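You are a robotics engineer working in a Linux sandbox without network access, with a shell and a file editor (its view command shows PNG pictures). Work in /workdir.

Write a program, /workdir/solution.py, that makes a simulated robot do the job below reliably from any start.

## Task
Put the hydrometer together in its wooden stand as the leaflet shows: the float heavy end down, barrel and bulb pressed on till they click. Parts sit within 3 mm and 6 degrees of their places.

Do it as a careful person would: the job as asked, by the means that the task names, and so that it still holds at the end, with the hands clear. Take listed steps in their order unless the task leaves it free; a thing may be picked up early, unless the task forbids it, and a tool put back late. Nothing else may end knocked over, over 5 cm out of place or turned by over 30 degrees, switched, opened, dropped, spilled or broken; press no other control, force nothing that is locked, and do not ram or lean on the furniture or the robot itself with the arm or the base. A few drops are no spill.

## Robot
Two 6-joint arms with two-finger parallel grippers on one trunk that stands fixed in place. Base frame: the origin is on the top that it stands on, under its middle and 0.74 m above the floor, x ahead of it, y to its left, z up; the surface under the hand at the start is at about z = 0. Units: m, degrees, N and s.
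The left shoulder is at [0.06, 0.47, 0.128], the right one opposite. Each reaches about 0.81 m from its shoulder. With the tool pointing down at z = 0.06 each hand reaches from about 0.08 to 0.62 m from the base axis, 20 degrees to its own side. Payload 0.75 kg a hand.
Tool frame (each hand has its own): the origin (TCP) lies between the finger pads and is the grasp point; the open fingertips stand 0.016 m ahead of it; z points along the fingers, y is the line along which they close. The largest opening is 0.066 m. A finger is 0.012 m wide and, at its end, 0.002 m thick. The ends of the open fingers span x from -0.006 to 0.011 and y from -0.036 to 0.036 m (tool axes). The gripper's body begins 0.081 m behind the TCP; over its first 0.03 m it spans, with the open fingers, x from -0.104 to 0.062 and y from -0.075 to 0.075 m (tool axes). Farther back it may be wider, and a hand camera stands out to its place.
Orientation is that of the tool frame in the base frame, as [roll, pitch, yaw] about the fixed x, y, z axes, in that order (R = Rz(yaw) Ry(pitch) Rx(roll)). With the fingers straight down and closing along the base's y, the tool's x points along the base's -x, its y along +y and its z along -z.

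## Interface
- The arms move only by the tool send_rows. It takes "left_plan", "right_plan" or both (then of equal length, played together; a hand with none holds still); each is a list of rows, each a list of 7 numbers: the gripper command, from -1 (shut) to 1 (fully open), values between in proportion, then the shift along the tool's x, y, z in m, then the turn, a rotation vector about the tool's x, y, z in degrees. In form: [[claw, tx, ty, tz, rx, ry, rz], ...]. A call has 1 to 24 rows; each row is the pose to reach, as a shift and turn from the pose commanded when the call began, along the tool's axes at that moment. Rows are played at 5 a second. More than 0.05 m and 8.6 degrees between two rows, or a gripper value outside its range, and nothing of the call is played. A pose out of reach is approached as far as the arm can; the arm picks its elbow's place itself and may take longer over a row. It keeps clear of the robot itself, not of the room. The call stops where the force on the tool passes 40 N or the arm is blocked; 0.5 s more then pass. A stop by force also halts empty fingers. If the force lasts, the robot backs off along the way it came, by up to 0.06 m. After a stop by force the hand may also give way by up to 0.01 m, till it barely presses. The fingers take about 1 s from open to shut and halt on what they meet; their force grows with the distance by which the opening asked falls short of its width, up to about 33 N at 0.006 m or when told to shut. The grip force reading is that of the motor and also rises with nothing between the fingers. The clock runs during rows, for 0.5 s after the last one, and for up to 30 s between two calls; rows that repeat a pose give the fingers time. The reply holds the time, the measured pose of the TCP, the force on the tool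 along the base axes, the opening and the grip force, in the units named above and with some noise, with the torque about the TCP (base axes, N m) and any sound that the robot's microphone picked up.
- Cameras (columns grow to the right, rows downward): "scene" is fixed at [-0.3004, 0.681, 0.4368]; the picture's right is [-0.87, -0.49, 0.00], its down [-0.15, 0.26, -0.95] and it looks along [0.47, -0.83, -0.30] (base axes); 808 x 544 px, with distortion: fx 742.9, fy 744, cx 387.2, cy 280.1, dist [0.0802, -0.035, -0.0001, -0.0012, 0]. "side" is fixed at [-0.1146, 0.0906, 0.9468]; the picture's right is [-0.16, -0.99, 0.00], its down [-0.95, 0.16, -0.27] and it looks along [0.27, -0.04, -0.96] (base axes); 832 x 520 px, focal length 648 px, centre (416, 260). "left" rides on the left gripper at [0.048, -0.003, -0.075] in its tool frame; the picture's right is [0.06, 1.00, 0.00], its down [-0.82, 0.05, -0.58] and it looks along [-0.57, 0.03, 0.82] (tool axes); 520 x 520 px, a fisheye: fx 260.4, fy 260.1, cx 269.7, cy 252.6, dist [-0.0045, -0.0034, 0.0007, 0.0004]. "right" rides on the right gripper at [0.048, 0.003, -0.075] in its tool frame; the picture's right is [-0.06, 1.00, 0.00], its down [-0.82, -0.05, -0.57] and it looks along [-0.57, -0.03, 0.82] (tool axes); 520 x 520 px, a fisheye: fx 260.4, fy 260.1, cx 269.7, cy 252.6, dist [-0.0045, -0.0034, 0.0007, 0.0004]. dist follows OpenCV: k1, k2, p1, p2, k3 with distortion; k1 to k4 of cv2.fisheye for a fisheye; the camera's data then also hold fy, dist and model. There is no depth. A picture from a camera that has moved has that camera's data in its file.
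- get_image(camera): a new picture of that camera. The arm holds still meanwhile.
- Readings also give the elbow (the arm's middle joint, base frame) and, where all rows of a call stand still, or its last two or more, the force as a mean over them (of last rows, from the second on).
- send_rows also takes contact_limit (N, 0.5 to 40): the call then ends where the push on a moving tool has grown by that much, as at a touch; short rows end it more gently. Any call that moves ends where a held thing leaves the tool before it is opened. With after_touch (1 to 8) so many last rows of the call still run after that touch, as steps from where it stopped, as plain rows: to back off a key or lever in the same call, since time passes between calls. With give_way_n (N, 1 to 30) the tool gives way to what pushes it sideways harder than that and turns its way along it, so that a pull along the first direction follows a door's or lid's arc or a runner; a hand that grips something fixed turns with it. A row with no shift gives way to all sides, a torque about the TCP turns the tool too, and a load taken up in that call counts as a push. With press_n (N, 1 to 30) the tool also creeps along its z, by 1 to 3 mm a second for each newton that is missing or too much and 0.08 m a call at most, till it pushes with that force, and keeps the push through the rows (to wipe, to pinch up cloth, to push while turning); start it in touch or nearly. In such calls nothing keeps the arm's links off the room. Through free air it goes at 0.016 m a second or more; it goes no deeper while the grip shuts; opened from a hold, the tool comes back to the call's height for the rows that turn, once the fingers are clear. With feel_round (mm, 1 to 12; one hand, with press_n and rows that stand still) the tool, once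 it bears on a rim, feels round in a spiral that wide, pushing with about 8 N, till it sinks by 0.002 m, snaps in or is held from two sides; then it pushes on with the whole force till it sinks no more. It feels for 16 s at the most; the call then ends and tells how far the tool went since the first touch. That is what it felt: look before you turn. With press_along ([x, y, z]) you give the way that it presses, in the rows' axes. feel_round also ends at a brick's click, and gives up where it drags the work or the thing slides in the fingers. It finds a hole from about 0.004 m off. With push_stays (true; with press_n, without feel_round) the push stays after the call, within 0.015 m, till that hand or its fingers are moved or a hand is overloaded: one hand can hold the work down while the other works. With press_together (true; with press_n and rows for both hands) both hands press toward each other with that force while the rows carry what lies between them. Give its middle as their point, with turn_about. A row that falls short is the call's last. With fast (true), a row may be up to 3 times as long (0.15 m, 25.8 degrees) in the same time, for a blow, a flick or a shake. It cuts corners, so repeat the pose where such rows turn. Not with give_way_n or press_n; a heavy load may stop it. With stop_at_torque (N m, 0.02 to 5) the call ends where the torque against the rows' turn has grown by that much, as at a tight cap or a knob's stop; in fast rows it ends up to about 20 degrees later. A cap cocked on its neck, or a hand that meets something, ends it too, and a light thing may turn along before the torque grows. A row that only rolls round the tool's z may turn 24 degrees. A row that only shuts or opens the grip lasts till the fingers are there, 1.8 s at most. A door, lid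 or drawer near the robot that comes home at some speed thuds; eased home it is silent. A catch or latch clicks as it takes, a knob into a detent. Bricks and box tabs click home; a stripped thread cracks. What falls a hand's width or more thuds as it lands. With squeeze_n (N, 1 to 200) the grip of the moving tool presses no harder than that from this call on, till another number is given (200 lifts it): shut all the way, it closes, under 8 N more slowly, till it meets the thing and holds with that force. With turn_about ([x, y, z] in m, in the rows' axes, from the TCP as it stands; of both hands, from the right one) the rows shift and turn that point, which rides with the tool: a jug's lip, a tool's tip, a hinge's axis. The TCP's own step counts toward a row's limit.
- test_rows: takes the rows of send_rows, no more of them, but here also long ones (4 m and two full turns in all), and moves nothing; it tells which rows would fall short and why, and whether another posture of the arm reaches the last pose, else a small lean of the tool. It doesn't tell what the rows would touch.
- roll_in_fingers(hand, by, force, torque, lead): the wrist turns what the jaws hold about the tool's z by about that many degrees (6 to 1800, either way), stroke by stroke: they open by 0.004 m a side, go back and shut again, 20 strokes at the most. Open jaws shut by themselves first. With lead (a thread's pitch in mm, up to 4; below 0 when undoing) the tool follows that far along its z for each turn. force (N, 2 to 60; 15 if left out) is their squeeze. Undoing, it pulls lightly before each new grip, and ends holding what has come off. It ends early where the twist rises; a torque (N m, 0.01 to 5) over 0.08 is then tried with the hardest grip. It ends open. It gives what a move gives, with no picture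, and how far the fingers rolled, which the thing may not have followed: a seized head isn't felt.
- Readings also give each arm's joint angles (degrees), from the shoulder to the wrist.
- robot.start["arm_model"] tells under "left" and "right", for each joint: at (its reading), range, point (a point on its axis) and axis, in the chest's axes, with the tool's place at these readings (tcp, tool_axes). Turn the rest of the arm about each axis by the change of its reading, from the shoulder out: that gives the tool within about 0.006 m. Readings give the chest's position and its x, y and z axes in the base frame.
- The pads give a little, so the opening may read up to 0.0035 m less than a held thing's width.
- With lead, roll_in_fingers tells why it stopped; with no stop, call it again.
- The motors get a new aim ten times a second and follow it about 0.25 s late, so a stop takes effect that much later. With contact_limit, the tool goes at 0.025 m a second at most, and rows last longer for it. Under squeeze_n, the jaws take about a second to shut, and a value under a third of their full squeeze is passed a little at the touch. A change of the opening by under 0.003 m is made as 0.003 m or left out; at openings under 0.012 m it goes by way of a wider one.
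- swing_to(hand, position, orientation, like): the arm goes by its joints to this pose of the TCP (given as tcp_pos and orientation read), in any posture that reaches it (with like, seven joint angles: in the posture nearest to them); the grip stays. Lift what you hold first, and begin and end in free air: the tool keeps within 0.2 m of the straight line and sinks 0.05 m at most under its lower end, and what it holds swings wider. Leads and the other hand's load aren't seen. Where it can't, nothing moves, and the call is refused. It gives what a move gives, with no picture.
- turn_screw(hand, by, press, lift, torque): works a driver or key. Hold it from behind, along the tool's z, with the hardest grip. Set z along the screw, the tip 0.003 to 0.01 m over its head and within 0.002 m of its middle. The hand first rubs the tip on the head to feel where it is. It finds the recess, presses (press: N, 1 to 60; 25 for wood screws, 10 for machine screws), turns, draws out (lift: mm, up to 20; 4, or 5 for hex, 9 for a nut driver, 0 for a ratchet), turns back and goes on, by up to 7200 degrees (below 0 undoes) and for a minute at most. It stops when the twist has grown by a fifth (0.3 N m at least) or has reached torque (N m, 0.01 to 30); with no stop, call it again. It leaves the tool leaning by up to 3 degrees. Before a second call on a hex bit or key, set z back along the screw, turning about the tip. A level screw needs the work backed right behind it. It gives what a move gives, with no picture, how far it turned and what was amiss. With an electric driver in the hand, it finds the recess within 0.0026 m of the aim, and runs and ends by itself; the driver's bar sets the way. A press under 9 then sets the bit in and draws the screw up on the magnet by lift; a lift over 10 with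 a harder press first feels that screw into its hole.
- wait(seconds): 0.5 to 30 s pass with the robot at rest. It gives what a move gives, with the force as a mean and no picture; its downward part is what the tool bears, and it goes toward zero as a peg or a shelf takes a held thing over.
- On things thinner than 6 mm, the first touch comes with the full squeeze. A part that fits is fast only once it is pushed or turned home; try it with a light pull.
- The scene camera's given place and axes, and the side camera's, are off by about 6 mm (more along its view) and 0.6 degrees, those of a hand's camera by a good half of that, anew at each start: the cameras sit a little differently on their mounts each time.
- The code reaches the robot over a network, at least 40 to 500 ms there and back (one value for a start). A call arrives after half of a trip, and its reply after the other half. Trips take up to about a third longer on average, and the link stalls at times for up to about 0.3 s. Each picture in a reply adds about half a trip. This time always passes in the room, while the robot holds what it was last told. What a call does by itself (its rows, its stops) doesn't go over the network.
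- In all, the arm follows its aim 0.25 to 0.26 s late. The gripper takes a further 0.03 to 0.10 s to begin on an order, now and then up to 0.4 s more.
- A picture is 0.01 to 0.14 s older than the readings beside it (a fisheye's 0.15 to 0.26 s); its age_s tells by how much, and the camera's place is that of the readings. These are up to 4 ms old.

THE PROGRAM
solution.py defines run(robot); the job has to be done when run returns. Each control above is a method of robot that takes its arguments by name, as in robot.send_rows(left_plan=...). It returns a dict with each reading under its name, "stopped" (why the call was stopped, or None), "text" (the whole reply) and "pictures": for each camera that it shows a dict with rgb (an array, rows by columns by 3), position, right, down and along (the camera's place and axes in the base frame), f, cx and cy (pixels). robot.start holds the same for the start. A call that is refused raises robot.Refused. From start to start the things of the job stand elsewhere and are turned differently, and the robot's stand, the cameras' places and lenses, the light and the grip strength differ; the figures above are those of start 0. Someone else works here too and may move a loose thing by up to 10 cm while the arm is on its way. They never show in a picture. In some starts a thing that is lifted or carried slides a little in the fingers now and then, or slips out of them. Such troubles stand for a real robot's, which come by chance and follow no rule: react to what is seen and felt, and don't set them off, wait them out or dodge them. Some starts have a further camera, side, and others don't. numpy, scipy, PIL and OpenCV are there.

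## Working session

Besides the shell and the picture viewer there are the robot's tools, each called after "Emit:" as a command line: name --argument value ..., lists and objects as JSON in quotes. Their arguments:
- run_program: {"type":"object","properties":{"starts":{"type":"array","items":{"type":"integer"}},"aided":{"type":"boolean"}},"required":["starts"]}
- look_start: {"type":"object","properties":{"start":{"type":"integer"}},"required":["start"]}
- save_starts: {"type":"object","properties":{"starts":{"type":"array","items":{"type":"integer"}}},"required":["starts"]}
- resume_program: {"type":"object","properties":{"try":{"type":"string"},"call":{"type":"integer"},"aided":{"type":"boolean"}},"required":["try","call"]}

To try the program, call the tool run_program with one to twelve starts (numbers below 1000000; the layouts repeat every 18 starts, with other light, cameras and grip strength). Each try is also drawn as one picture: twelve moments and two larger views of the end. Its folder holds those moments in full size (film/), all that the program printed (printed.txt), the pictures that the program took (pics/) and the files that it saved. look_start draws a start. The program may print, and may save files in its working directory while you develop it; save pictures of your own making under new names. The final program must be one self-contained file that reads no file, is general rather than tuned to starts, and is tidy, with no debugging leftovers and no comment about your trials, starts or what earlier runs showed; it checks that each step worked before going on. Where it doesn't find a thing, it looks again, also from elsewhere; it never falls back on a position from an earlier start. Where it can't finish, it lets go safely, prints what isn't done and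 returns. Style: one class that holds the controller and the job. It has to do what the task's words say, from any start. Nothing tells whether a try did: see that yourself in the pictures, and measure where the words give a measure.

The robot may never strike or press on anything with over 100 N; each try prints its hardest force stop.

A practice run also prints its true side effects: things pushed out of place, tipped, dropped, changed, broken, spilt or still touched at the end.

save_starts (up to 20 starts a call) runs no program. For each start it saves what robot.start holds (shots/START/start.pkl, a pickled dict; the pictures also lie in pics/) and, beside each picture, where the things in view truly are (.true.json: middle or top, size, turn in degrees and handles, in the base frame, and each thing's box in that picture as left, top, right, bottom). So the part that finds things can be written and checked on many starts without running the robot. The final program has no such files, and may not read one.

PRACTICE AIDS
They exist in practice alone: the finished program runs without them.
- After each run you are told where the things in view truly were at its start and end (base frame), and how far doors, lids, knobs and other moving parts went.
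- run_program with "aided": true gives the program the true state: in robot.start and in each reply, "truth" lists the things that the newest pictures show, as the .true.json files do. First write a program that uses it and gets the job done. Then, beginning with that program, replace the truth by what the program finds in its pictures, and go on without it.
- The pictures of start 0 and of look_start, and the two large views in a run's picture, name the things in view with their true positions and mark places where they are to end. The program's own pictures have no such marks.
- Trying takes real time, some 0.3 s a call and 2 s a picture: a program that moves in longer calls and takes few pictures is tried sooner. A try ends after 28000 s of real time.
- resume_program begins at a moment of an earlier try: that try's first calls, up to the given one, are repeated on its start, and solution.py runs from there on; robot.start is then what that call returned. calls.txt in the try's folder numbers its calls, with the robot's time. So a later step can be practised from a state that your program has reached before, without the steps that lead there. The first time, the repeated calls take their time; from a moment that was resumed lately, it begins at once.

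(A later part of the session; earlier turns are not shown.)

```bash
cd /workdir; sed -E 's/(sta|sho|lon)\+ //g' runs/018_start9/printed.txt | grep -v '^$' | head -c 14000
```

```text
L1 c9 l noz+ bar+ col+ flo+ bul+ 
L2 c11 l noz+ col+ flo+ bul+ 
L3 c15 r noz+ bar+ col+ flo+ bul+ 
L4 c17 r noz+ bar+ col+ ===== nozzle
L5 c22 l noz+ 
L6 c24 l noz+ 
L7 c27 l noz+ squeeze 1 0.0302
squeeze 2 0.0267
squeeze 3 0.0267
squeeze 5 0.0267
squeeze 8 0.0259
grip 0.0259
L8 c40 l noz+ err [0.3 0.8 2. ] tilt 1.2 1 [27.1 -0.1 42.7] 
L9 c43 l noz+ col+ flo+ err [0.1 1.  1.7] tilt 0.5 1 [27.1 -0.1 42.8] 
OFFSET (0, 0)
L10 c47 l noz+ col+ flo+ err [0.3 0.3 1.3] tilt 0.3 1 [27.1 -0.1 42.9] (-0.3 -1.5 51.3 b0.0 f2)(-0.4 0.4 49.2 b0.0 f2)
L11 c50 l noz+ col+ flo+ err [0.3 0.3 1.5] tilt 0.3 1 [27.1 -0.1 42.9] (-0.4 0.8 48.2 b1.2 f4)(-0.1 1.1 46.2 b1.2 f4)(-1.0 0.5 43.9 b0.9 f4)(-0.3 -0.0 41.1 b0.1 f3)(-0.0 -0.2 38.0 b0.0 f3)True
(0.9 0.1 36.5 b0.5 f2)(0.7 0.1 35.2 b1.2 f2)(0.1 -0.2 29.8 b1.8 f3)(-0.4 0.2 22.5 b0.5 f4)(0.0 0.4 17.4 b1.4 f3)(-0.1 0.0 15.0 b1.0 f3)(-0.5 -0.2 13.8 b1.8 f3)True
L12 c63 l noz+ col+ flo+ err [0.1 0.2 1.7] tilt 0.4 3 [27.1 -0.1 42.9] 
L13 c65 l noz+ flo+ bul+ 
L14 c67 l noz+ col+ flo+ bul+ ===== barrel
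L15 c72 l bar+ 
L16 c74 l bar+ 
L17 c79 l bar+ grip 0.0213
L18 c82 l bar+ err [ 1.2 -0.5  2.2] tilt 1.7 3 [ 44.9  -1.1 127.3] 
L19 c85 l noz+ bar+ col+ err [-0.1 -0.3  1.6] tilt 0.7 1 [ 45.2  -1.  127.4] 
OFFSET (1, 0)
L20 c89 l noz+ bar+ col+ err [-0.2 -0.5  2.3] tilt 0.4 0 [ 45.4  -1.  127.5] (0.1 1.0 66.4 b0.5 f2)(0.7 -0.0 65.9 b2.0 f2)(1.9 0.3 64.3 b2.4 f4)
L21 c93 l noz+ bar+ col+ bul+ err [-0.5  0.3  2.5] tilt 0.3 0 [ 45.4  -1.  127.5] (1.5 -0.5 61.3 b0.0 f3)(2.0 -0.7 60.5 b1.2 f3)(0.6 -1.2 57.6 b0.2 f3)(0.9 -1.1 56.5 b1.2 f6)(1.5 -1.1 56.4 b3.1 f6)(2.1 -1.2 55.9 b4.5 f8)(2.5 -1.0 54.4 b5.0 f9)False
OFFSET (-1, 0)
L22 c104 l noz- bar+ col+ err [ 0.1 -0.1  1.9] tilt 0.6 0 [ 45.4  -1.  127.6] (-0.2 -0.3 64.9 b0.0 f2)
L23 c106 l noz- bar+ col+ err [-0.1 -0.4  2.5] tilt 0.6 0 [ 45.5  -1.  127.6] (-1.7 -0.8 63.4 b0.3 f2)(-1.7 -1.0 62.1 b1.0 f1)(-1.3 -1.0 62.0 b2.9 f2)(-0.6 -0.7 61.8 b4.7 f2)(-0.2 -0.8 59.9 b4.8 f4)(-1.0 -0.6 56.2 b3.1 f2)(-0.9 -0.4 55.3 b4.2 f3)(-0.7 -1.3 54.5 b5.4 f4)False
OFFSET (0, 1)
L24 c118 l noz- bar+ col+ err [-0.4  0.5  1.8] tilt 0.7 1 [ 45.4  -1.  127.6] (-0.2 -0.8 67.2 b0.0 f3)(0.5 -0.7 65.5 b0.3 f2)(0.3 -0.3 64.1 b0.9 f4)
L25 c122 l noz- bar+ col+ bul+ err [-0.6  0.7  1.6] tilt 0.8 1 [ 45.4  -0.9 127.7] (0.5 -0.3 62.4 b0.2 f3)(-0.2 -0.6 59.7 b0.0 f3)(0.5 -0.1 58.1 b0.4 f4)(0.7 -0.1 57.4 b1.8 f5)(1.1 0.1 55.9 b2.2 f8)(1.3 -1.1 53.7 b2.1 f8)True
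OFFSET (0, -1)
L26 c132 l noz- bar+ col+ err [-0.6 -0.3  1.7] tilt 0.6 0 [ 45.4  -0.9 127.7] (-0.0 -2.5 63.4 b0.0 f2)
L27 c134 l noz- bar+ col+ bul+ err [0.1 0.1 1.4] tilt 0.6 0 [ 45.4  -0.9 127.7] (0.1 -2.9 62.2 b1.2 f2)(0.4 -2.2 61.1 b2.1 f3)(-0.6 -2.2 58.1 b1.2 f1)(0.1 -2.0 56.7 b1.8 f2)(0.4 -1.4 55.0 b2.1 f2)(1.0 -1.4 54.2 b3.3 f8)(2.1 -1.3 53.7 b4.8 f10)True
OFFSET (2, 0)
L28 c145 l noz- bar+ col+ err [-0.2 -0.5  2.3] tilt 0.7 0 [ 45.4  -0.9 127.7] (1.4 0.1 69.1 b0.1 f2)(2.1 0.2 67.7 b0.7 f3)(2.4 0.4 66.5 b1.6 f3)(2.3 0.0 64.6 b1.7 f3)
L29 c150 l noz- bar+ col+ bul+ err [-0.6 -0.   1.7] tilt 0.5 0 [ 45.4  -0.9 127.7] (1.8 0.4 61.3 b0.0 f3)(2.0 -0.1 59.4 b0.2 f4)(1.9 -0.1 58.0 b0.7 f4)(2.0 -0.3 56.4 b1.1 f3)(2.3 -0.3 54.8 b1.5 f6)(3.2 -1.0 53.7 b2.4 f8)True
OFFSET (-2, 0)
L30 c160 l noz- bar+ col+ err [-0.1 -0.6  2.4] tilt 0.9 1 [ 45.4  -1.  127.7] (-0.4 -1.1 67.1 b2.1 f3)(-1.7 -1.1 65.4 b2.4 f4)(-2.7 -0.9 63.6 b2.6 f4)
L31 c164 l noz- bar+ col+ bul+ err [0.2 0.5 1.9] tilt 1.3 1 [ 45.4  -0.9 127.7] (-2.8 -0.6 62.0 b0.5 f2)(-2.4 -0.5 62.0 b2.5 f2)(-1.8 0.1 61.5 b3.9 f2)(-1.4 0.5 61.5 b6.0 f3)False
OFFSET (0, 2)
L32 c172 l noz- bar+ col+ bul+ err [-0.2  0.4  2.4] tilt 0.5 1 [ 45.4  -0.9 127.7] (0.1 1.0 66.8 b0.0 f4)(0.7 0.8 64.9 b0.1 f3)
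L33 c175 l noz- bar+ col+ bul+ err [-0.6  0.5  1.7] tilt 0.6 1 [ 45.3  -0.9 127.7] (0.4 1.0 63.8 b1.5 f4)(0.2 0.9 61.8 b1.4 f3)(0.3 0.7 60.0 b1.7 f4)(-0.1 0.4 57.6 b1.3 f3)(0.1 0.6 56.6 b2.3 f5)(0.3 0.5 56.1 b3.8 f5)(1.5 0.8 55.7 b5.3 f5)False
OFFSET (0, -2)
L34 c186 l noz- bar+ col+ bul+ err [-0.6 -0.2  2.3] tilt 0.6 1 [ 45.3  -0.9 127.8] (-0.2 0.0 67.7 b0.8 f1)(-0.1 -0.1 65.7 b0.7 f2)(0.0 -1.8 64.0 b1.1 f2)
L35 c190 l noz- bar+ col+ bul+ err [-0.1  0.4  2.2] tilt 0.5 1 [ 45.3  -0.9 127.8] (0.2 -2.4 63.1 b1.3 f2)(-0.1 -2.8 61.4 b1.6 f2)(-0.1 -2.6 60.3 b2.6 f2)(-0.1 -2.8 58.9 b3.1 f3)(0.6 -2.8 58.1 b4.4 f2)(0.7 -2.8 56.5 b4.7 f0)(0.1 -2.8 55.9 b6.2 f1)False
OFFSET (0, 0)
L36 c201 l noz- bar+ col+ bul+ err [-0.4 -0.4  2.4] tilt 0.9 1 [ 45.3  -0.9 127.8] (1.3 -1.0 68.6 b0.5 f3)(0.6 -0.9 66.5 b0.4 f4)(0.5 -1.0 63.5 b0.0 f3)
L37 c205 l noz- bar+ col+ bul+ err [-0.2 -0.1  2.2] tilt 1.0 1 [ 45.3  -0.9 127.8] (-0.8 -1.2 59.3 b0.0 f2)(-0.5 -1.2 58.9 b1.6 f3)(0.2 -1.1 56.9 b1.6 f2)(0.7 -1.1 55.7 b2.4 f4)(1.6 -1.2 54.1 b2.8 f8)(2.1 -1.1 53.4 b4.1 f10)True
L38 c212 l noz+ bar+ col+ bul+ err [ 0.3 -0.6  1.7] tilt 1.5 1 [ 45.3  -0.9 127.8]    press 0 True [ 2.3  -0.61 53.04] [ 0.13 -0.75  0.11 -0.5  -0.29  0.25] [-0.8 -2.3 13.8] 
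   press 3 True [ 2.27 -0.48 52.63] [ 0.06 -0.76  0.2  -0.34 -0.41  0.06] [-1.1  0.8 13.3] 
  !! call 215 t 266.3 None [('heard', 'snap')]
   press 6 True [ 1.5  -0.24 48.19] [ 0.11 -0.23  0.21 -0.35 -0.41  0.14] [-1.5  1.1 12.1] snap
   eased [ 1.52 -0.24 48.19] [-2.7  1.8  5.7]
L39 c217 l noz+ bar+ col+ bul+ err [-0.1 -0.2  1.5] tilt 0.9 1 [ 45.3  -0.9 127.8] 
L40 c219 l noz+ bar+ col+ bul+ 
L41 c221 l noz+ bar+ col+ bul+ ===== collar
L42 c227 r noz+ bar+ col+ 
L43 c229 r noz+ bar+ col+ 
L44 c233 r noz+ bar+ col+ squeeze 1 0.0413
squeeze 2 0.037
squeeze 3 0.0373
grip 0.0373
L45 c242 r noz+ bar+ col+ err [-0.4  0.3  0.9] tilt 0.3 0 [ 6.7  0.  19.7] 
L46 c246 r noz+ bar+ col+ err [-0.9  0.8  1.1] tilt 0.5 0 [ 6.7  0.  19.8] 
OFFSET (0, 0)
L47 c250 r noz+ bar+ col+ err [-0.6  0.9  1.3] tilt 0.2 0 [ 6.7  0.  19.9] (1.0 0.2 145.8 b1.8 f0)(-0.3 0.4 146.2 b4.2 f1)(-0.9 0.6 145.2 b5.2 f3)
L48 c254 r noz+ bar+ col+ err [-1.2  1.4  1. ] tilt 0.5 0 [ 6.7  0.  19.9] (0.0 0.4 136.4 b0.0 f2)(0.1 0.4 134.2 b0.0 f3)(0.0 0.3 134.0 b1.8 f4)(0.1 -0.0 133.3 b3.1 f4)(-0.3 0.2 133.2 b4.9 f7)(0.6 -0.2 129.4 b3.2 f2)True
(0.2 -1.4 128.4 b1.0 f1)(-0.2 -1.5 126.7 b1.3 f3)(0.0 0.2 126.6 b3.2 f3)(-0.4 0.6 125.5 b4.0 f2)(-0.3 0.3 119.6 b4.1 f4)(-0.2 -0.2 113.9 b4.5 f4)(0.7 0.0 107.7 b4.2 f4)(-0.4 0.4 104.5 b7.1 f4)False
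L49 c269 r noz+ bar+ col- err [-1.   1.  -0.6] tilt 1.6 7 [ 6.7  0.  19.9]   !! call 270 t 338.4 None [('heard', 'thud')]
L50 c271 r bar- col+ 
L51 c273 r bar- col+ flo+ ===== float
L52 c277 r col+ flo+ 
L53 c279 r noz+ col+ flo+ 
L54 c283 r col+ flo+ grip 0.0054
L55 c286 r col+ flo+ err [-0.7 -0.8  0.6] tilt 0.4 1 [40.1  0.  87.5] 
L56 c289 r bar- col+ flo+ err [-0.3  0.3  0.9] tilt 0.5 1 [40.2 -0.  87.7] 
OFFSET (0, 0)
L57 c293 r bar- col+ flo+ err [-0.3  0.3  1.5] tilt 0.2 1 [40.3 -0.1 87.8] (-1.0 0.7 139.6 b0.0 f6)
L58 c295 r bar- col+ flo+ err [-1.   0.5  0.9] tilt 0.5 1 [40.4 -0.1 87.9] (-0.8 2.1 137.5 b0.0 f6)(0.4 1.7 135.9 b0.3 f6)(-0.4 0.2 133.1 b0.0 f6)(0.4 -0.8 131.8 b0.6 f6)(0.4 -0.7 130.3 b1.1 f6)(0.1 -0.6 128.3 b1.2 f3)True
(-0.7 -0.3 124.9 b0.0 f6)(0.7 -0.9 121.1 b2.1 f3)(-0.7 -0.4 115.5 b2.5 f4)(-0.0 0.5 108.0 b1.1 f5)(-0.0 0.3 102.1 b1.2 f4)(0.3 0.2 96.4 b1.4 f4)(0.9 0.2 89.9 b1.0 f3)(0.2 0.7 84.8 b1.9 f4)(-0.1 1.0 78.7 b1.8 f3)(-0.5 0.9 73.2 b2.3 f3)(0.1 -1.2 65.4 b0.5 f3)(-0.1 -1.3 64.9 b2.0 f1)(-0.4 -1.0 64.9 b4.0 f2)(0.3 -0.3 62.7 b3.8 f2)(0.1 -0.2 61.6 b4.7 f3)(1.0 0.9 58.3 b3.4 f2)True
L59 c318 r bar- col+ err [-0.7  0.6  0.4] tilt 0.2 1 [40.4 -0.1 87.9] 
L60 c320 r bar- col+ 
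L61 c322 r bar- col+ ===== bulb
L62 c328 r bul+ 
L63 c330 r bul+ 
L64 c333 r bul+ squeeze 1 0.0486
squeeze 2 0.0486
squeeze 3 0.0459
squeeze 5 0.0462
squeeze 8 0.0462
squeeze 15 0.044
squeeze 200 0.0397
grip 0.0397
L65 c350 r bul+ err [ 0.2 -0.1  1. ] tilt 78.1 78 [37.  -0.1 34. ] 
L66 c354 r bar+ bul- err [-0.6  1.2  2. ] tilt 0.4 1 [37. -0. 34.] 
OFFSET (1, 0)
L67 c358 r bar+ bul- err [-1.3  2.   2.4] tilt 0.8 2 [37. -0. 34.] (0.1 -0.8 141.8 b0.0 f2)(1.2 -0.4 139.6 b0.0 f2)
L68 c361 r bar+ bul- err [-0.7  1.2  2.7] tilt 0.7 2 [37. -0. 34.] (1.1 0.4 139.2 b0.7 f2)(1.7 0.6 136.7 b0.2 f2)(0.7 1.6 135.9 b1.4 f4)(-0.4 2.2 135.6 b3.1 f6)(0.3 2.8 135.4 b4.9 f8)(0.7 1.5 135.1 b6.6 f8)False
OFFSET (-1, 0)
L69 c371 r bar+ bul- err [-0.8  1.6  2.3] tilt 0.6 2 [37. -0. 34.] (-1.2 0.7 143.7 b0.0 f3)(-0.0 1.2 139.9 b0.0 f2)
L70 c374 r bar+ bul- err [-1.2  1.6  3. ] tilt 0.7 2 [37. -0. 34.] (-1.2 1.6 139.5 b0.6 f4)(-0.8 0.8 137.9 b1.0 f2)(-1.4 0.7 136.5 b1.6 f4)(-2.3 0.8 136.5 b3.6 f5)(-2.7 1.4 136.2 b5.3 f8)False
OFFSET (0, 1)
L71 c383 r bar+ bul- err [-0.9  2.2  1.8] tilt 1.0 1 [37. -0. 34.] (-0.8 0.2 143.3 b0.0 f1)(0.3 0.9 141.6 b0.2 f2)(0.2 0.9 140.3 b0.9 f3)
L72 c387 r bar+ bul- err [-1.1  1.8  2.2] tilt 0.9 2 [37. -0. 34.] (-0.0 1.3 138.9 b0.0 f3)(0.1 1.8 136.7 b0.0 f3)(-0.1 2.5 135.0 b0.3 f4)(0.1 1.9 132.4 b0.0 f2)(0.4 1.4 130.1 b0.0 f3)(0.1 1.6 128.5 b0.4 f3)True
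OFFSET (0, -1)
L73 c397 r bar+ bul- err [-1.4  1.9  2. ] tilt 1.2 2 [37. -0. 34.] (0.2 0.5 140.3 b0.0 f3)
L74 c399 r bar+ bul- err [-1.7  1.8  2.1] tilt 1.1 2 [37. -0. 34.] (0.4 1.2 138.8 b0.0 f2)(0.3 0.6 137.0 b0.2 f3)(-0.5 0.2 135.5 b0.7 f5)(-1.3 -0.5 135.4 b2.6 f6)(-1.4 -0.2 135.2 b4.4 f8)(-0.3 -0.2 135.0 b6.2 f9)False
OFFSET (2, 0)
L75 c409 r bar+ bul- err [-0.8  1.5  2.4] tilt 0.7 1 [37. -0. 34.] (0.3 -1.4 140.3 b0.0 f2)
L76 c411 r bar+ bul- err [-1.2  2.1  2.2] tilt 0.8 2 [37. -0. 34.] (2.2 1.3 137.7 b0.0 f2)(2.4 1.9 136.2 b0.5 f3)(1.7 0.9 135.4 b1.7 f2)(0.6 0.7 135.2 b3.5 f5)(1.1 0.7 135.0 b5.3 f7)False
OFFSET (-2, 0)
L77 c420 r bar+ bul- err [-0.8  0.9  1.2] tilt 1.3 2 [37. -0. 34.] (-1.4 2.1 141.3 b0.0 f1)(-3.0 -0.1 140.2 b1.0 f2)
L78 c423 r bar+ bul- err [-0.4  0.9  2. ] tilt 1.3 2 [37. -0. 34.] (-3.1 0.6 139.0 b0.1 f3)(-1.9 0.2 135.2 b0.0 f2)(-2.8 0.4 135.1 b1.9 f5)(-3.4 0.7 134.8 b3.6 f7)(-2.1 0.7 134.7 b5.5 f9)False
OFFSET (0, 2)
L79 c432 r bar+ bul- err [0.3 1.3 1.6] tilt 1.2 2 [37. -0. 34.] (0.5 2.3 140.4 b0.0 f-2)
L80 c434 r bar+ bul- err [-0.2  0.7  1.5] tilt 1.2 2 [37. -0. 34.] (-0.5 2.6 137.5 b0.0 f-0)(-1.2 3.4 138.3 b2.8 f2)(-1.5 2.7 135.8 b2.4 f2)(-2.1 2.5 134.9 b3.4 f6)(-0.6 1.5 134.8 b5.3 f7)False
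OFFSET (0, -2)
L81 c443 r bar+ bul- err [0.  0.7 1.7] tilt 0.9 1 [37. -0. 34.] (-1.1 -2.4 145.0 b0.5 f3)(-0.5 -1.7 142.7 b0.2 f4)(0.4 -2.2 138.7 b0.0 f2)
L82 c447 r bar+ bul- err [0.1 0.5 1.8] tilt 0.8 1 [37. -0. 34.] (0.2 -2.3 138.4 b0.8 f2)(-0.7 -1.6 136.8 b1.3 f3)(-0.8 -1.6 134.9 b1.4 f4)(-1.6 -1.5 134.7 b3.2 f7)(-1.2 -1.5 134.8 b5.2 f9)False
OFFSET (0, 0)
L83 c456 r bar+ bul- err [0.7 0.5 0.9] tilt 1.0 1 [37. -0. 34.] (0.0 1.1 143.3 b0.0 f3)(0.7 1.0 141.8 b0.5 f3)(-0.4 -0.1 140.2 b0.8 f2)
L84 c460 r bar+ bul- err [0.9 0.2 1. ] tilt 1.1 1 [37. -0. 34.] (0.2 -0.5 137.1 b0.0 f3)(-0.9 -0.1 134.8 b0.0 f3)(-1.5 0.0 134.4 b1.6 f5)(-1.8 0.7 134.3 b3.5 f7)(-0.2 0.8 134.6 b5.8 f8)False
L85 c466 r bar+ bul- err [0.2 0.8 1.1] tilt 1.9 1 [37. -0. 34.]    press 0 True [ -1.78   1.56 134.2 ] [-0.25 -1.02 -0.57  0.81 -0.04 -0.81] [-1.3 -1.9 14. ] 
   press 3 True [ -1.87   1.7  134.18] [-0.19 -1.02 -0.57  0.53 -0.13 -0.59] [-0.1 -1.1 16.8] 
   press 6 True [ -1.63   2.53 133.58] [-0.19 -0.97 -0.59  0.11 -0.15 -0.34] [ 0.6 -0.3 19.9] 
   press 9 True [ -0.36   0.86 125.73] [-0.25 -0.48 -0.11  0.85  0.04 -0.9 ] [-0.1 -1.1 18.9] 
   press 12 True [ -0.5    0.92 125.42] [-0.26 -0.45 -0.06  1.   -0.04 -1.11] [-1.3 -4.5 22.3] 
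   press 15 True [  0.07   0.03 124.76] [-0.26 -0.47  0.02  1.16  0.13 -1.2 ] [-0.8 -2.1 26. ] 
   press 18 True [  0.63  -2.31 121.69] [-0.07 -0.29  0.12  1.    0.37 -0.62] [-1.6 -3.5 27.2] 
   press 21 True [  0.95  -3.69 119.75] [ 0.14 -0.2   0.23  0.62  0.38 -0.32] [-1.9 -2.8 27.3] 
   press 24 True [  1.13  -3.88 118.69] [ 0.13 -0.15  0.36  0.84  0.33 -0.62] [-0.9 -3.4 32.9] 
   press 27 True [  4.16  -0.52 109.16] [-0.15  0.43  0.86  0.25  0.37 -1.4 ] [-1.6 -5.4 29.6] 
   press 30 True [  4.07  -1.23 108.3 ] [-0.    0.49  0.89 -0.19  0.26 -0.32] [-1.6 -4.8 30.2] 
   eased [  3.83  -3.46 108.86] [-1.2 -3.9 -0.8]
L86 c479 r bar- bul- err [ -2.4   4.6 -17.2] tilt 2.0 23 [37. -0. 34.] 
L87 c481 r bar- bul- 
L88 c483 r lea+ bar- col+ bul- 
```

```bash
cd /workdir; wc -l src/*.py dev/*.py
```

```text
   158 src/a_geometry.py
   131 src/b_shapes.py
   174 src/c_vision.py
   423 src/d_class.py
   162 src/e_job.py
    10 dev/an1.py
     6 dev/an2.py
    42 dev/basic.py
     5 dev/build.py
    24 dev/col.py
    40 dev/collect.py
  1048 dev/core.py
    21 dev/fake.py
    25 dev/fing.py
    16 dev/fing2.py
    52 dev/fing3.py
    46 dev/fit1.py
    71 dev/fit2.py
    11 dev/glass.py
    17 dev/kid.py
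    32 dev/kid2.py
    44 dev/kin.py
    14 dev/plan1.py
    23 dev/plot.py
    45 dev/prof.py
    28 dev/rec.py
    24 dev/settle.py
     8 dev/sheet.py
    19 dev/stands.py
    15 dev/stiff.py
    58 dev/t1.py
   161 dev/vis.py
  2953 total
```

```bash
cd /workdir; cat src/a_geometry.py src/b_shapes.py
```

```text
"""Assembles the hydrometer in its stand: nozzle, barrel, collar, float, bulb.

The hand cameras are the only source of places. Outlines of simple models are fitted to each picture, and one
Kalman filter holds the poses of all things together with the errors of the arms and of the camera mounts.
Lengths are in metres and angles in radians, except in the shape tables, which are in millimetres.
"""
from types import SimpleNamespace as Record

import cv2
import numpy as np
from scipy.spatial.transform import Rotation

MM, DEG = 1e-3, np.pi / 180
X, Y, Z = 0, 1, 2


# ---------------------------------------------------------------- rigid frames (all take stacks of frames)

def frame(rotation, place=(0, 0, 0)):
    rotation, place = np.asarray(rotation), np.asarray(place)
    result = np.zeros(np.broadcast_shapes(rotation.shape[:-2], place.shape[:-1]) + (4, 4))
    result[..., :3, :3], result[..., :3, 3], result[..., 3, 3] = rotation, place, 1
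    return result


def shift(x, y, z):
    return frame(np.eye(3), np.stack(np.broadcast_arrays(x, y, z), -1))


def turn(axis, angle):
    result = np.tile(np.eye(4), np.shape(angle) + (1, 1))
    i, j = (axis + 1) % 3, (axis + 2) % 3
    result[..., i, i] = result[..., j, j] = np.cos(angle)
    result[..., j, i], result[..., i, j] = np.sin(angle), -np.sin(angle)
    return result


def twist(step):
    """The frame reached by a shift and a rotation vector."""
    step = np.array(step, float)
    rotation = Rotation.from_rotvec(step[..., 3:].reshape(-1, 3)).as_matrix()
    return frame(rotation.reshape(step.shape[:-1] + (3, 3)), step[..., :3])


def untwist(pose):
    rotation = Rotation.from_matrix(pose[..., :3, :3].reshape(-1, 3, 3)).as_rotvec()
    return np.concatenate([pose[..., :3, 3], rotation.reshape(pose.shape[:-2] + (3,))], -1)


def inverse(pose):
    back = pose[..., :3, :3].swapaxes(-1, -2)
    return frame(back, -(back @ pose[..., :3, 3:])[..., 0])


def apply(pose, points):
    return points @ pose[..., :3, :3].swapaxes(-1, -2) + pose[..., None, :3, 3]


def length(vectors):
    return np.sqrt((vectors * vectors).sum(-1))


def unit(vectors):
    return vectors / (length(vectors)[..., None] + 1e-12)


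def spread(*sizes):
    """Six sizes of a small motion, from three in millimetres and three in degrees."""
    return np.array(sizes) * [MM, MM, MM, DEG, DEG, DEG]


def pointing(azimuth, lean):
    """Tool axes with the fingers leaning from straight down toward an azimuth, the camera on the low side."""
    return turn(Z, azimuth) @ turn(Y, np.pi - lean)


# ---------------------------------------------------------------- the arms

SIDE = {'left': 1, 'right': -1}
UPPER_ARM, ELBOW_OFFSET, FOREARM, HAND = .3, .05955, .3, .1998
OPENING = .066
STIFFNESS = np.array([130, 220, 260, 55, 150, 30])
FRICTION = np.array([.15, .6, .4, .25, .25, .15]) * DEG
OFFSET, PLAY, BASE, LINKS, MOUNT = slice(0, 6), slice(6, 12), slice(12, 18), slice(18, 21), slice(21, 27)
ARM_DOUBT = np.r_[np.array([1, 1, 1, 2, 2.5, 3.5]) * DEG, np.array([.08, .08, .1, .15, .15, .15]) * DEG,
                  spread(5, 4, 4, .4, .4, 0), np.ones(3) * MM, spread(3.5, 3.5, 3.5, .25, .25, .25)]
NO_ERROR = np.zeros(len(ARM_DOUBT))


def joint_frames(hand, angles, error=NO_ERROR):
    """Frames of the waist, shoulder, elbow, forearm roll, wrist pitch and tool."""
    q = np.moveaxis(angles + error[..., OFFSET] + error[..., PLAY], -1, 0)
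    upper, fore, last = np.moveaxis(error[..., LINKS], -1, 0)
    waist = shift(.06, .47 * SIDE[hand], .128) @ twist(error[..., BASE]) @ turn(Z, q[0])
    shoulder = waist @ turn(Y, q[1])
    elbow = shoulder @ shift(ELBOW_OFFSET, 0, UPPER_ARM + upper) @ turn(Y, q[2])
    roll = elbow @ shift(0, 0, FOREARM + fore) @ turn(Z, q[3])
    pitch = roll @ turn(Y, q[4])
    return waist, shoulder, elbow, roll, pitch, pitch @ turn(Z, q[5]) @ shift(0, 0, HAND + last)


def tool_frame(hand, angles, error=NO_ERROR):
    return joint_frames(hand, angles, error)[-1]


def jacobian(hand, angles):
    """Motion of the tool, in base axes, for a turn of each joint."""
    frames = joint_frames(hand, angles)
    axes = np.array([pose[:3, axis] for pose, axis in zip(frames, (Z, Y, Y, Z, Y, Z))])
    levers = frames[-1][:3, 3] - np.array([pose[:3, 3] for pose in frames])
    return np.c_[np.cross(axes, levers), axes].T


def ideal_angles(hand, tool):
    wrist = tool[..., :3, 3] - HAND * tool[..., :3, Z] - [.06, .47 * SIDE[hand], .128]
    upper, crook = np.hypot(UPPER_ARM, ELBOW_OFFSET), np.arctan2(ELBOW_OFFSET, UPPER_ARM)
    bend = np.arccos(np.clip((length(wrist) ** 2 - upper ** 2 - FOREARM ** 2) / (2 * upper * FOREARM), -1, 1))
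    waist = np.arctan2(wrist[..., Y], wrist[..., X])
    shoulder = (np.arctan2(length(wrist[..., :2]), wrist[..., Z]) - crook
                - np.arctan2(FOREARM * np.sin(bend), upper + FOREARM * np.cos(bend)))
    rest = turn(Y, -shoulder - bend - crook) @ turn(Z, -waist) @ tool
    return np.stack([waist, shoulder, bend + crook, np.arctan2(rest[..., 1, 2], rest[..., 0, 2]),
                     np.arccos(np.clip(rest[..., 2, 2], -1, 1)), np.arctan2(rest[..., 2, 1], -rest[..., 2, 0])], -1)


def joint_room(hand, angles):
    """How far the joint nearest to the end of its useful range is from it."""
    q = angles * [-SIDE[hand], 1, 1, 1, 1, 1]
    low, high = np.array([[-25, -60, 22, -150, 15, -170], [75.5, 68, 165, 150, 123, 170]]) * DEG
    return np.minimum(q - low, high - q).min(-1)


def camera_mount(hand):
    side = SIDE[hand]
    return camera_frame(dict(right=[.0598 * side, .9982, 0], down=[-.8165, .049 * side, -.5752],
                             along=[-.5742, .0343 * side, .818], position=[.048, -.003 * side, -.075]))


def along(start, end, count):
    return np.linspace(start, end, count) * MM


def finger_balls(opening):
    """Balls (x, y, z, radius) on the skin of both fingers, in tool axes."""
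    cuts = np.array([[-1.5, 8.5, 2, 16.5], [-4.5, 10, 5.5, 8], [-7.5, 11.5, 9, 0], [-12, 14, 14, -12],
                     [-16, 17, 20, -25], [-22, 30, 30, -40], [-28, 38, 42, -55], [-32, 40, 44, -70]]) * MM
    return np.array([(x, side * (opening / 2 + y), z, 1.5 * MM) for low, high, thick, z in cuts
                     for x in (low, (low + high) / 2, high) for y in (0, thick) for side in (-1, 1)])


HAND_BALLS = np.concatenate([
    along((-22, -68, -94, 20), (-22, 68, -94, 20), 7), along((15, -68, -94, 20), (15, 68, -94, 20), 7),
    along((50, 0, -80, 22), (45, 0, -105, 22), 2), along((0, 0, -130, 48), (0, 0, -215, 48), 4),
    along((-55, 0, -140, 35), (-100, 0, -125, 40), 3)])
FOREARM_BALLS = np.r_[along((0, 0, 40, 45), (0, 0, 290, 38), 7), along((0, -35, -10, 45), (0, 35, -10, 45), 2)]
UPPER_ARM_BALLS = along((0, 0, 150, 35), (0, 0, 300, 40), 3)
FINGER_OUTLINE = np.array([[16.62, 19.6, -25], [7.91, 2.12, 17.27], [8.33, .17, 16.36], [-1.46, .01, 16.05],
                           [-21.12, 5.41, -39]]) * MM


# ---------------------------------------------------------------- shapes of the things

OTHER, TABLE, WOOD, WHITE, DARK, RED, YELLOW, BLUE, GLASS, GREEN, PLAIN = range(11)
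AROUND = np.arange(36) * 10 * DEG


def circle(radius, x=0):
    return np.c_[np.cos(AROUND) * radius + x, np.sin(AROUND) * radius]


def polygon(corners, x=0):
    corners = np.array(corners, float)
    steps = np.arange(0, 1, len(corners) / len(AROUND))[:len(AROUND) // len(corners), None]
    return np.concatenate([a + (b - a) * steps for a, b in zip(corners, np.roll(corners, -1, 0))]) + [x, 0]


def loft(*rings):
    """A closed surface through rings (outline, height, paint up to the next ring): up the outside, then inward."""
    points, paints = [], []
    for (outline, height, paint), (next_outline, next_height, _) in zip(rings, rings[1:]):
        a, b = np.c_[outline, np.full(len(AROUND), height)], np.c_[next_outline, np.full(len(AROUND), next_height)]
        count = int(length(b - a).min() // 16) + 1
        points += list(np.linspace(a, b, count + 1)[:-1])
        paints += [paint] * count
    return Record(points=np.array(points + [b]) * MM, paints=np.array(paints))


def lathe(*profile, x=0):
    return loft(*[(circle(radius, x), height, paint) for radius, height, paint in profile])


def block(width, depth, low, high, paint, x=0, hole=0):
    """Only the top has a dependable colour; the sides may be lit or in shade."""
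    edge = polygon(np.array([(1, -1), (1, 1), (-1, 1), (-1, -1)]) * (width / 2, depth / 2), x)
    rings = [(edge, low, PLAIN), (edge, high, paint), (np.roll(circle(hole, x), 4, 0), high, PLAIN)]
    return loft(*rings, *[(circle(0, x), high - .01, PLAIN)] * bool(hole))


def box(width, depth, low, high, x=0, y=0):
    return Record(pose=shift(x * MM, y * MM, (low + high) / 2 * MM), round=False,
                  half=np.array([width, depth, high - low]) / 2 * MM)


def drum(radius, low, high, x=0, y=0):
    return Record(pose=shift(x * MM, y * MM, (low + high) / 2 * MM), round=True,
                  half=np.array([radius, (high - low) / 2]) * MM)


def placed(pose, solids):
    return [Record(pose=pose @ solid.pose, round=solid.round, half=solid.half) for solid in solids]


def distance(solids, points):
    """Signed distance of points from the nearest of the solids."""
    nearest = np.full(points.shape[:-1], np.inf, np.float32)
    for solid in solids:
        back = inverse(solid.pose).astype(np.float32)
        x, y, z = np.abs(back[:3, :3] @ points.reshape(-1, 3).T.astype(np.float32) + back[:3, 3:])
        beyond = np.array([np.hypot(x, y), z] if solid.round else [x, y, z]) - solid.half[:, None].astype(np.float32)
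        away = np.sqrt((np.maximum(beyond, 0) ** 2).sum(0)) + np.minimum(beyond.max(0), 0)
        nearest = np.minimum(nearest, away.reshape(nearest.shape))
    return nearest


def squashed(shape, direction, factor):
    """A soft thing as it looks between the fingers."""
    meshes = [Record(points=mesh.points + (factor - 1) * (mesh.points @ direction)[..., None] * direction,
                     paints=mesh.paints) for mesh in shape.meshes]
    return Record(**{**vars(shape), 'meshes': meshes})


HEXAGON = polygon(circle(23.1)[::6])
LINES = [ring for z in (81, 91, 101) for ring in ((13.4, z - .6, BLUE), (13.4, z + .6, GLASS))]
BALL = [(25 * np.cos(a), 45 + 27 * np.sin(a), RED) for a in np.arange(-20, 91, 10) * DEG]
SHEET_SLOPE = 54 * DEG
SHEET = block(420, 325, -2, 0, WHITE)
SHEET_POSE = turn(X, SHEET_SLOPE) @ shift(0, .1625, 0)
MODELS = {
    'stand': Record(paint=WOOD, meshes=[block(120, 70, 0, 8, WOOD), block(60, 60, 8, 45, WOOD, hole=5.85)],
                    solids=[box(120, 70, 0, 8), box(60, 60, 0, 45)]),
    'short rack': Record(paint=WHITE, meshes=[block(170, 80, 0, 8, WHITE)],
                         solids=[box(170, 80, 0, 8), box(40, 40, 0, 46, 45), box(40, 40, 0, 46, -45)]),
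    'long rack': Record(paint=WHITE, meshes=[block(240, 80, 0, 8, WHITE)],
                        solids=[box(240, 80, 0, 8), box(40, 40, 0, 41, 85), box(40, 40, 0, 41, -85)]),
    'leaflet': Record(paint=WHITE, solids=placed(SHEET_POSE, [box(440, 345, -40, 8)]) + [box(430, 90, 0, 170, y=165)],
                      meshes=[Record(points=apply(SHEET_POSE, SHEET.points), paints=SHEET.paints)]),
    'nozzle': Record(paint=DARK, solids=[drum(5.5, 0, 35), drum(16, 35, 47), drum(10, 47, 59)], meshes=[lathe(
        (0, 0, DARK), (2.5, 0, DARK), (5.45, 14.5, DARK), (5.45, 35, DARK), (16, 35, DARK), (16, 47, DARK),
        (10, 47, DARK), (10, 56.3, DARK), (8, 59, DARK), (0, 59, DARK))]),
    'barrel': Record(paint=BLUE, solids=[drum(13.5, 0, 135)], meshes=[lathe(
        (0, 0, GLASS), (13.3, 0, GLASS), *LINES, (13.5, 108.7, BLUE), (13.5, 113.5, GLASS), (13.3, 116, GLASS),
        (11.3, 120.5, GLASS), (11.3, 135, GLASS), (0, 135, GLASS))]),
    'collar': Record(paint=YELLOW, solids=[drum(22, 0, 14)], meshes=[loft(
        (circle(14.2), 0, YELLOW), (HEXAGON, 0, YELLOW), (HEXAGON, 14, YELLOW), (circle(14.2), 14, YELLOW),
        (circle(14.2), 0, YELLOW))]),
    'float': Record(paint=RED, solids=[drum(7, 0, 54), drum(3, 54, 95)], meshes=[lathe(
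        (0, 0, PLAIN), (7, 4, PLAIN), (7, 50, PLAIN), (2.9, 56.5, GREEN), (2.9, 69.3, PLAIN), (2.9, 82.3, RED),
        (2.9, 95, PLAIN), (0, 95, PLAIN))]),
    'bulb': Record(paint=RED, solids=[drum(15.5, 0, 25), drum(23, 25, 70)], meshes=[lathe(
        (0, 0, RED), (15.4, 0, RED), (15.5, 16, RED), (16.5, 20, RED), (19.5, 25, RED), (22.3, 31, RED), *BALL)]),
}
for number, shape in enumerate(MODELS.values()):
    shape.label = 16 * (number + 1)
FIXTURES = ('stand', 'short rack', 'long rack', 'leaflet')
PARTS = ('nozzle', 'barrel', 'collar', 'float', 'bulb')
MAST = ([drum(50, 0, 55), drum(45, 0, 105), box(240, 300, 540, 800, -130)]
        + placed(shift(0, 0, .09) @ turn(Y, -14 * DEG), [drum(26, 0, 560)]))
ARM_FEET = [solid for y in (470, -470) for solid in (drum(112, 0, 25, 60, y), drum(62, 0, 170, 60, y),
                                                     box(130, 100, 0, 70, -75, y))]
ROOM = [box(3000, 3000, -200, 0), box(3000, 200, 0, 2000, y=700), box(3000, 200, 0, 2000, y=-700),
        box(200, 3000, 0, 2000, x=740), box(200, 3000, 0, 2000, x=-420)]
WORKPLACE = np.array([[-.08, -.46], [.46, .46]])


# ---------------------------------------------------------------- how each part is taken and where it goes

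def step(host, entry, seat, grips, depth, lift, lean, squeeze, snaps=False):
    """Heights on the host at which the part's foot enters and sits, and grips as (height on the part, width)."""
    return Record(host=host, entry=entry * MM, seat=seat * MM, grips=np.array(grips) * MM, lift=lift * MM,
                  pad=shift(2.5 * MM, 0, depth * MM), lean=lean * DEG, squeeze=squeeze, snaps=snaps)


STEPS = {
    'nozzle': step('stand', 45, 10, [(43, 32)], 10, 30, 25, 8),
    'barrel': step('nozzle', 59, 47, [(127, 22.6), (100, 26.6)], 10, 55, 20, 200, snaps=True),
    'collar': step('barrel', 135, 0, [(9, 40), (11, 40)], 11, 30, 30, 3),
    'float': step('barrel', 135, 12, [(87, 6)], 10, 45, 25, 15),
    'bulb': step('barrel', 135, 120, [(45, 50)], 8, 35, 50, 200, snaps=True),
}
```

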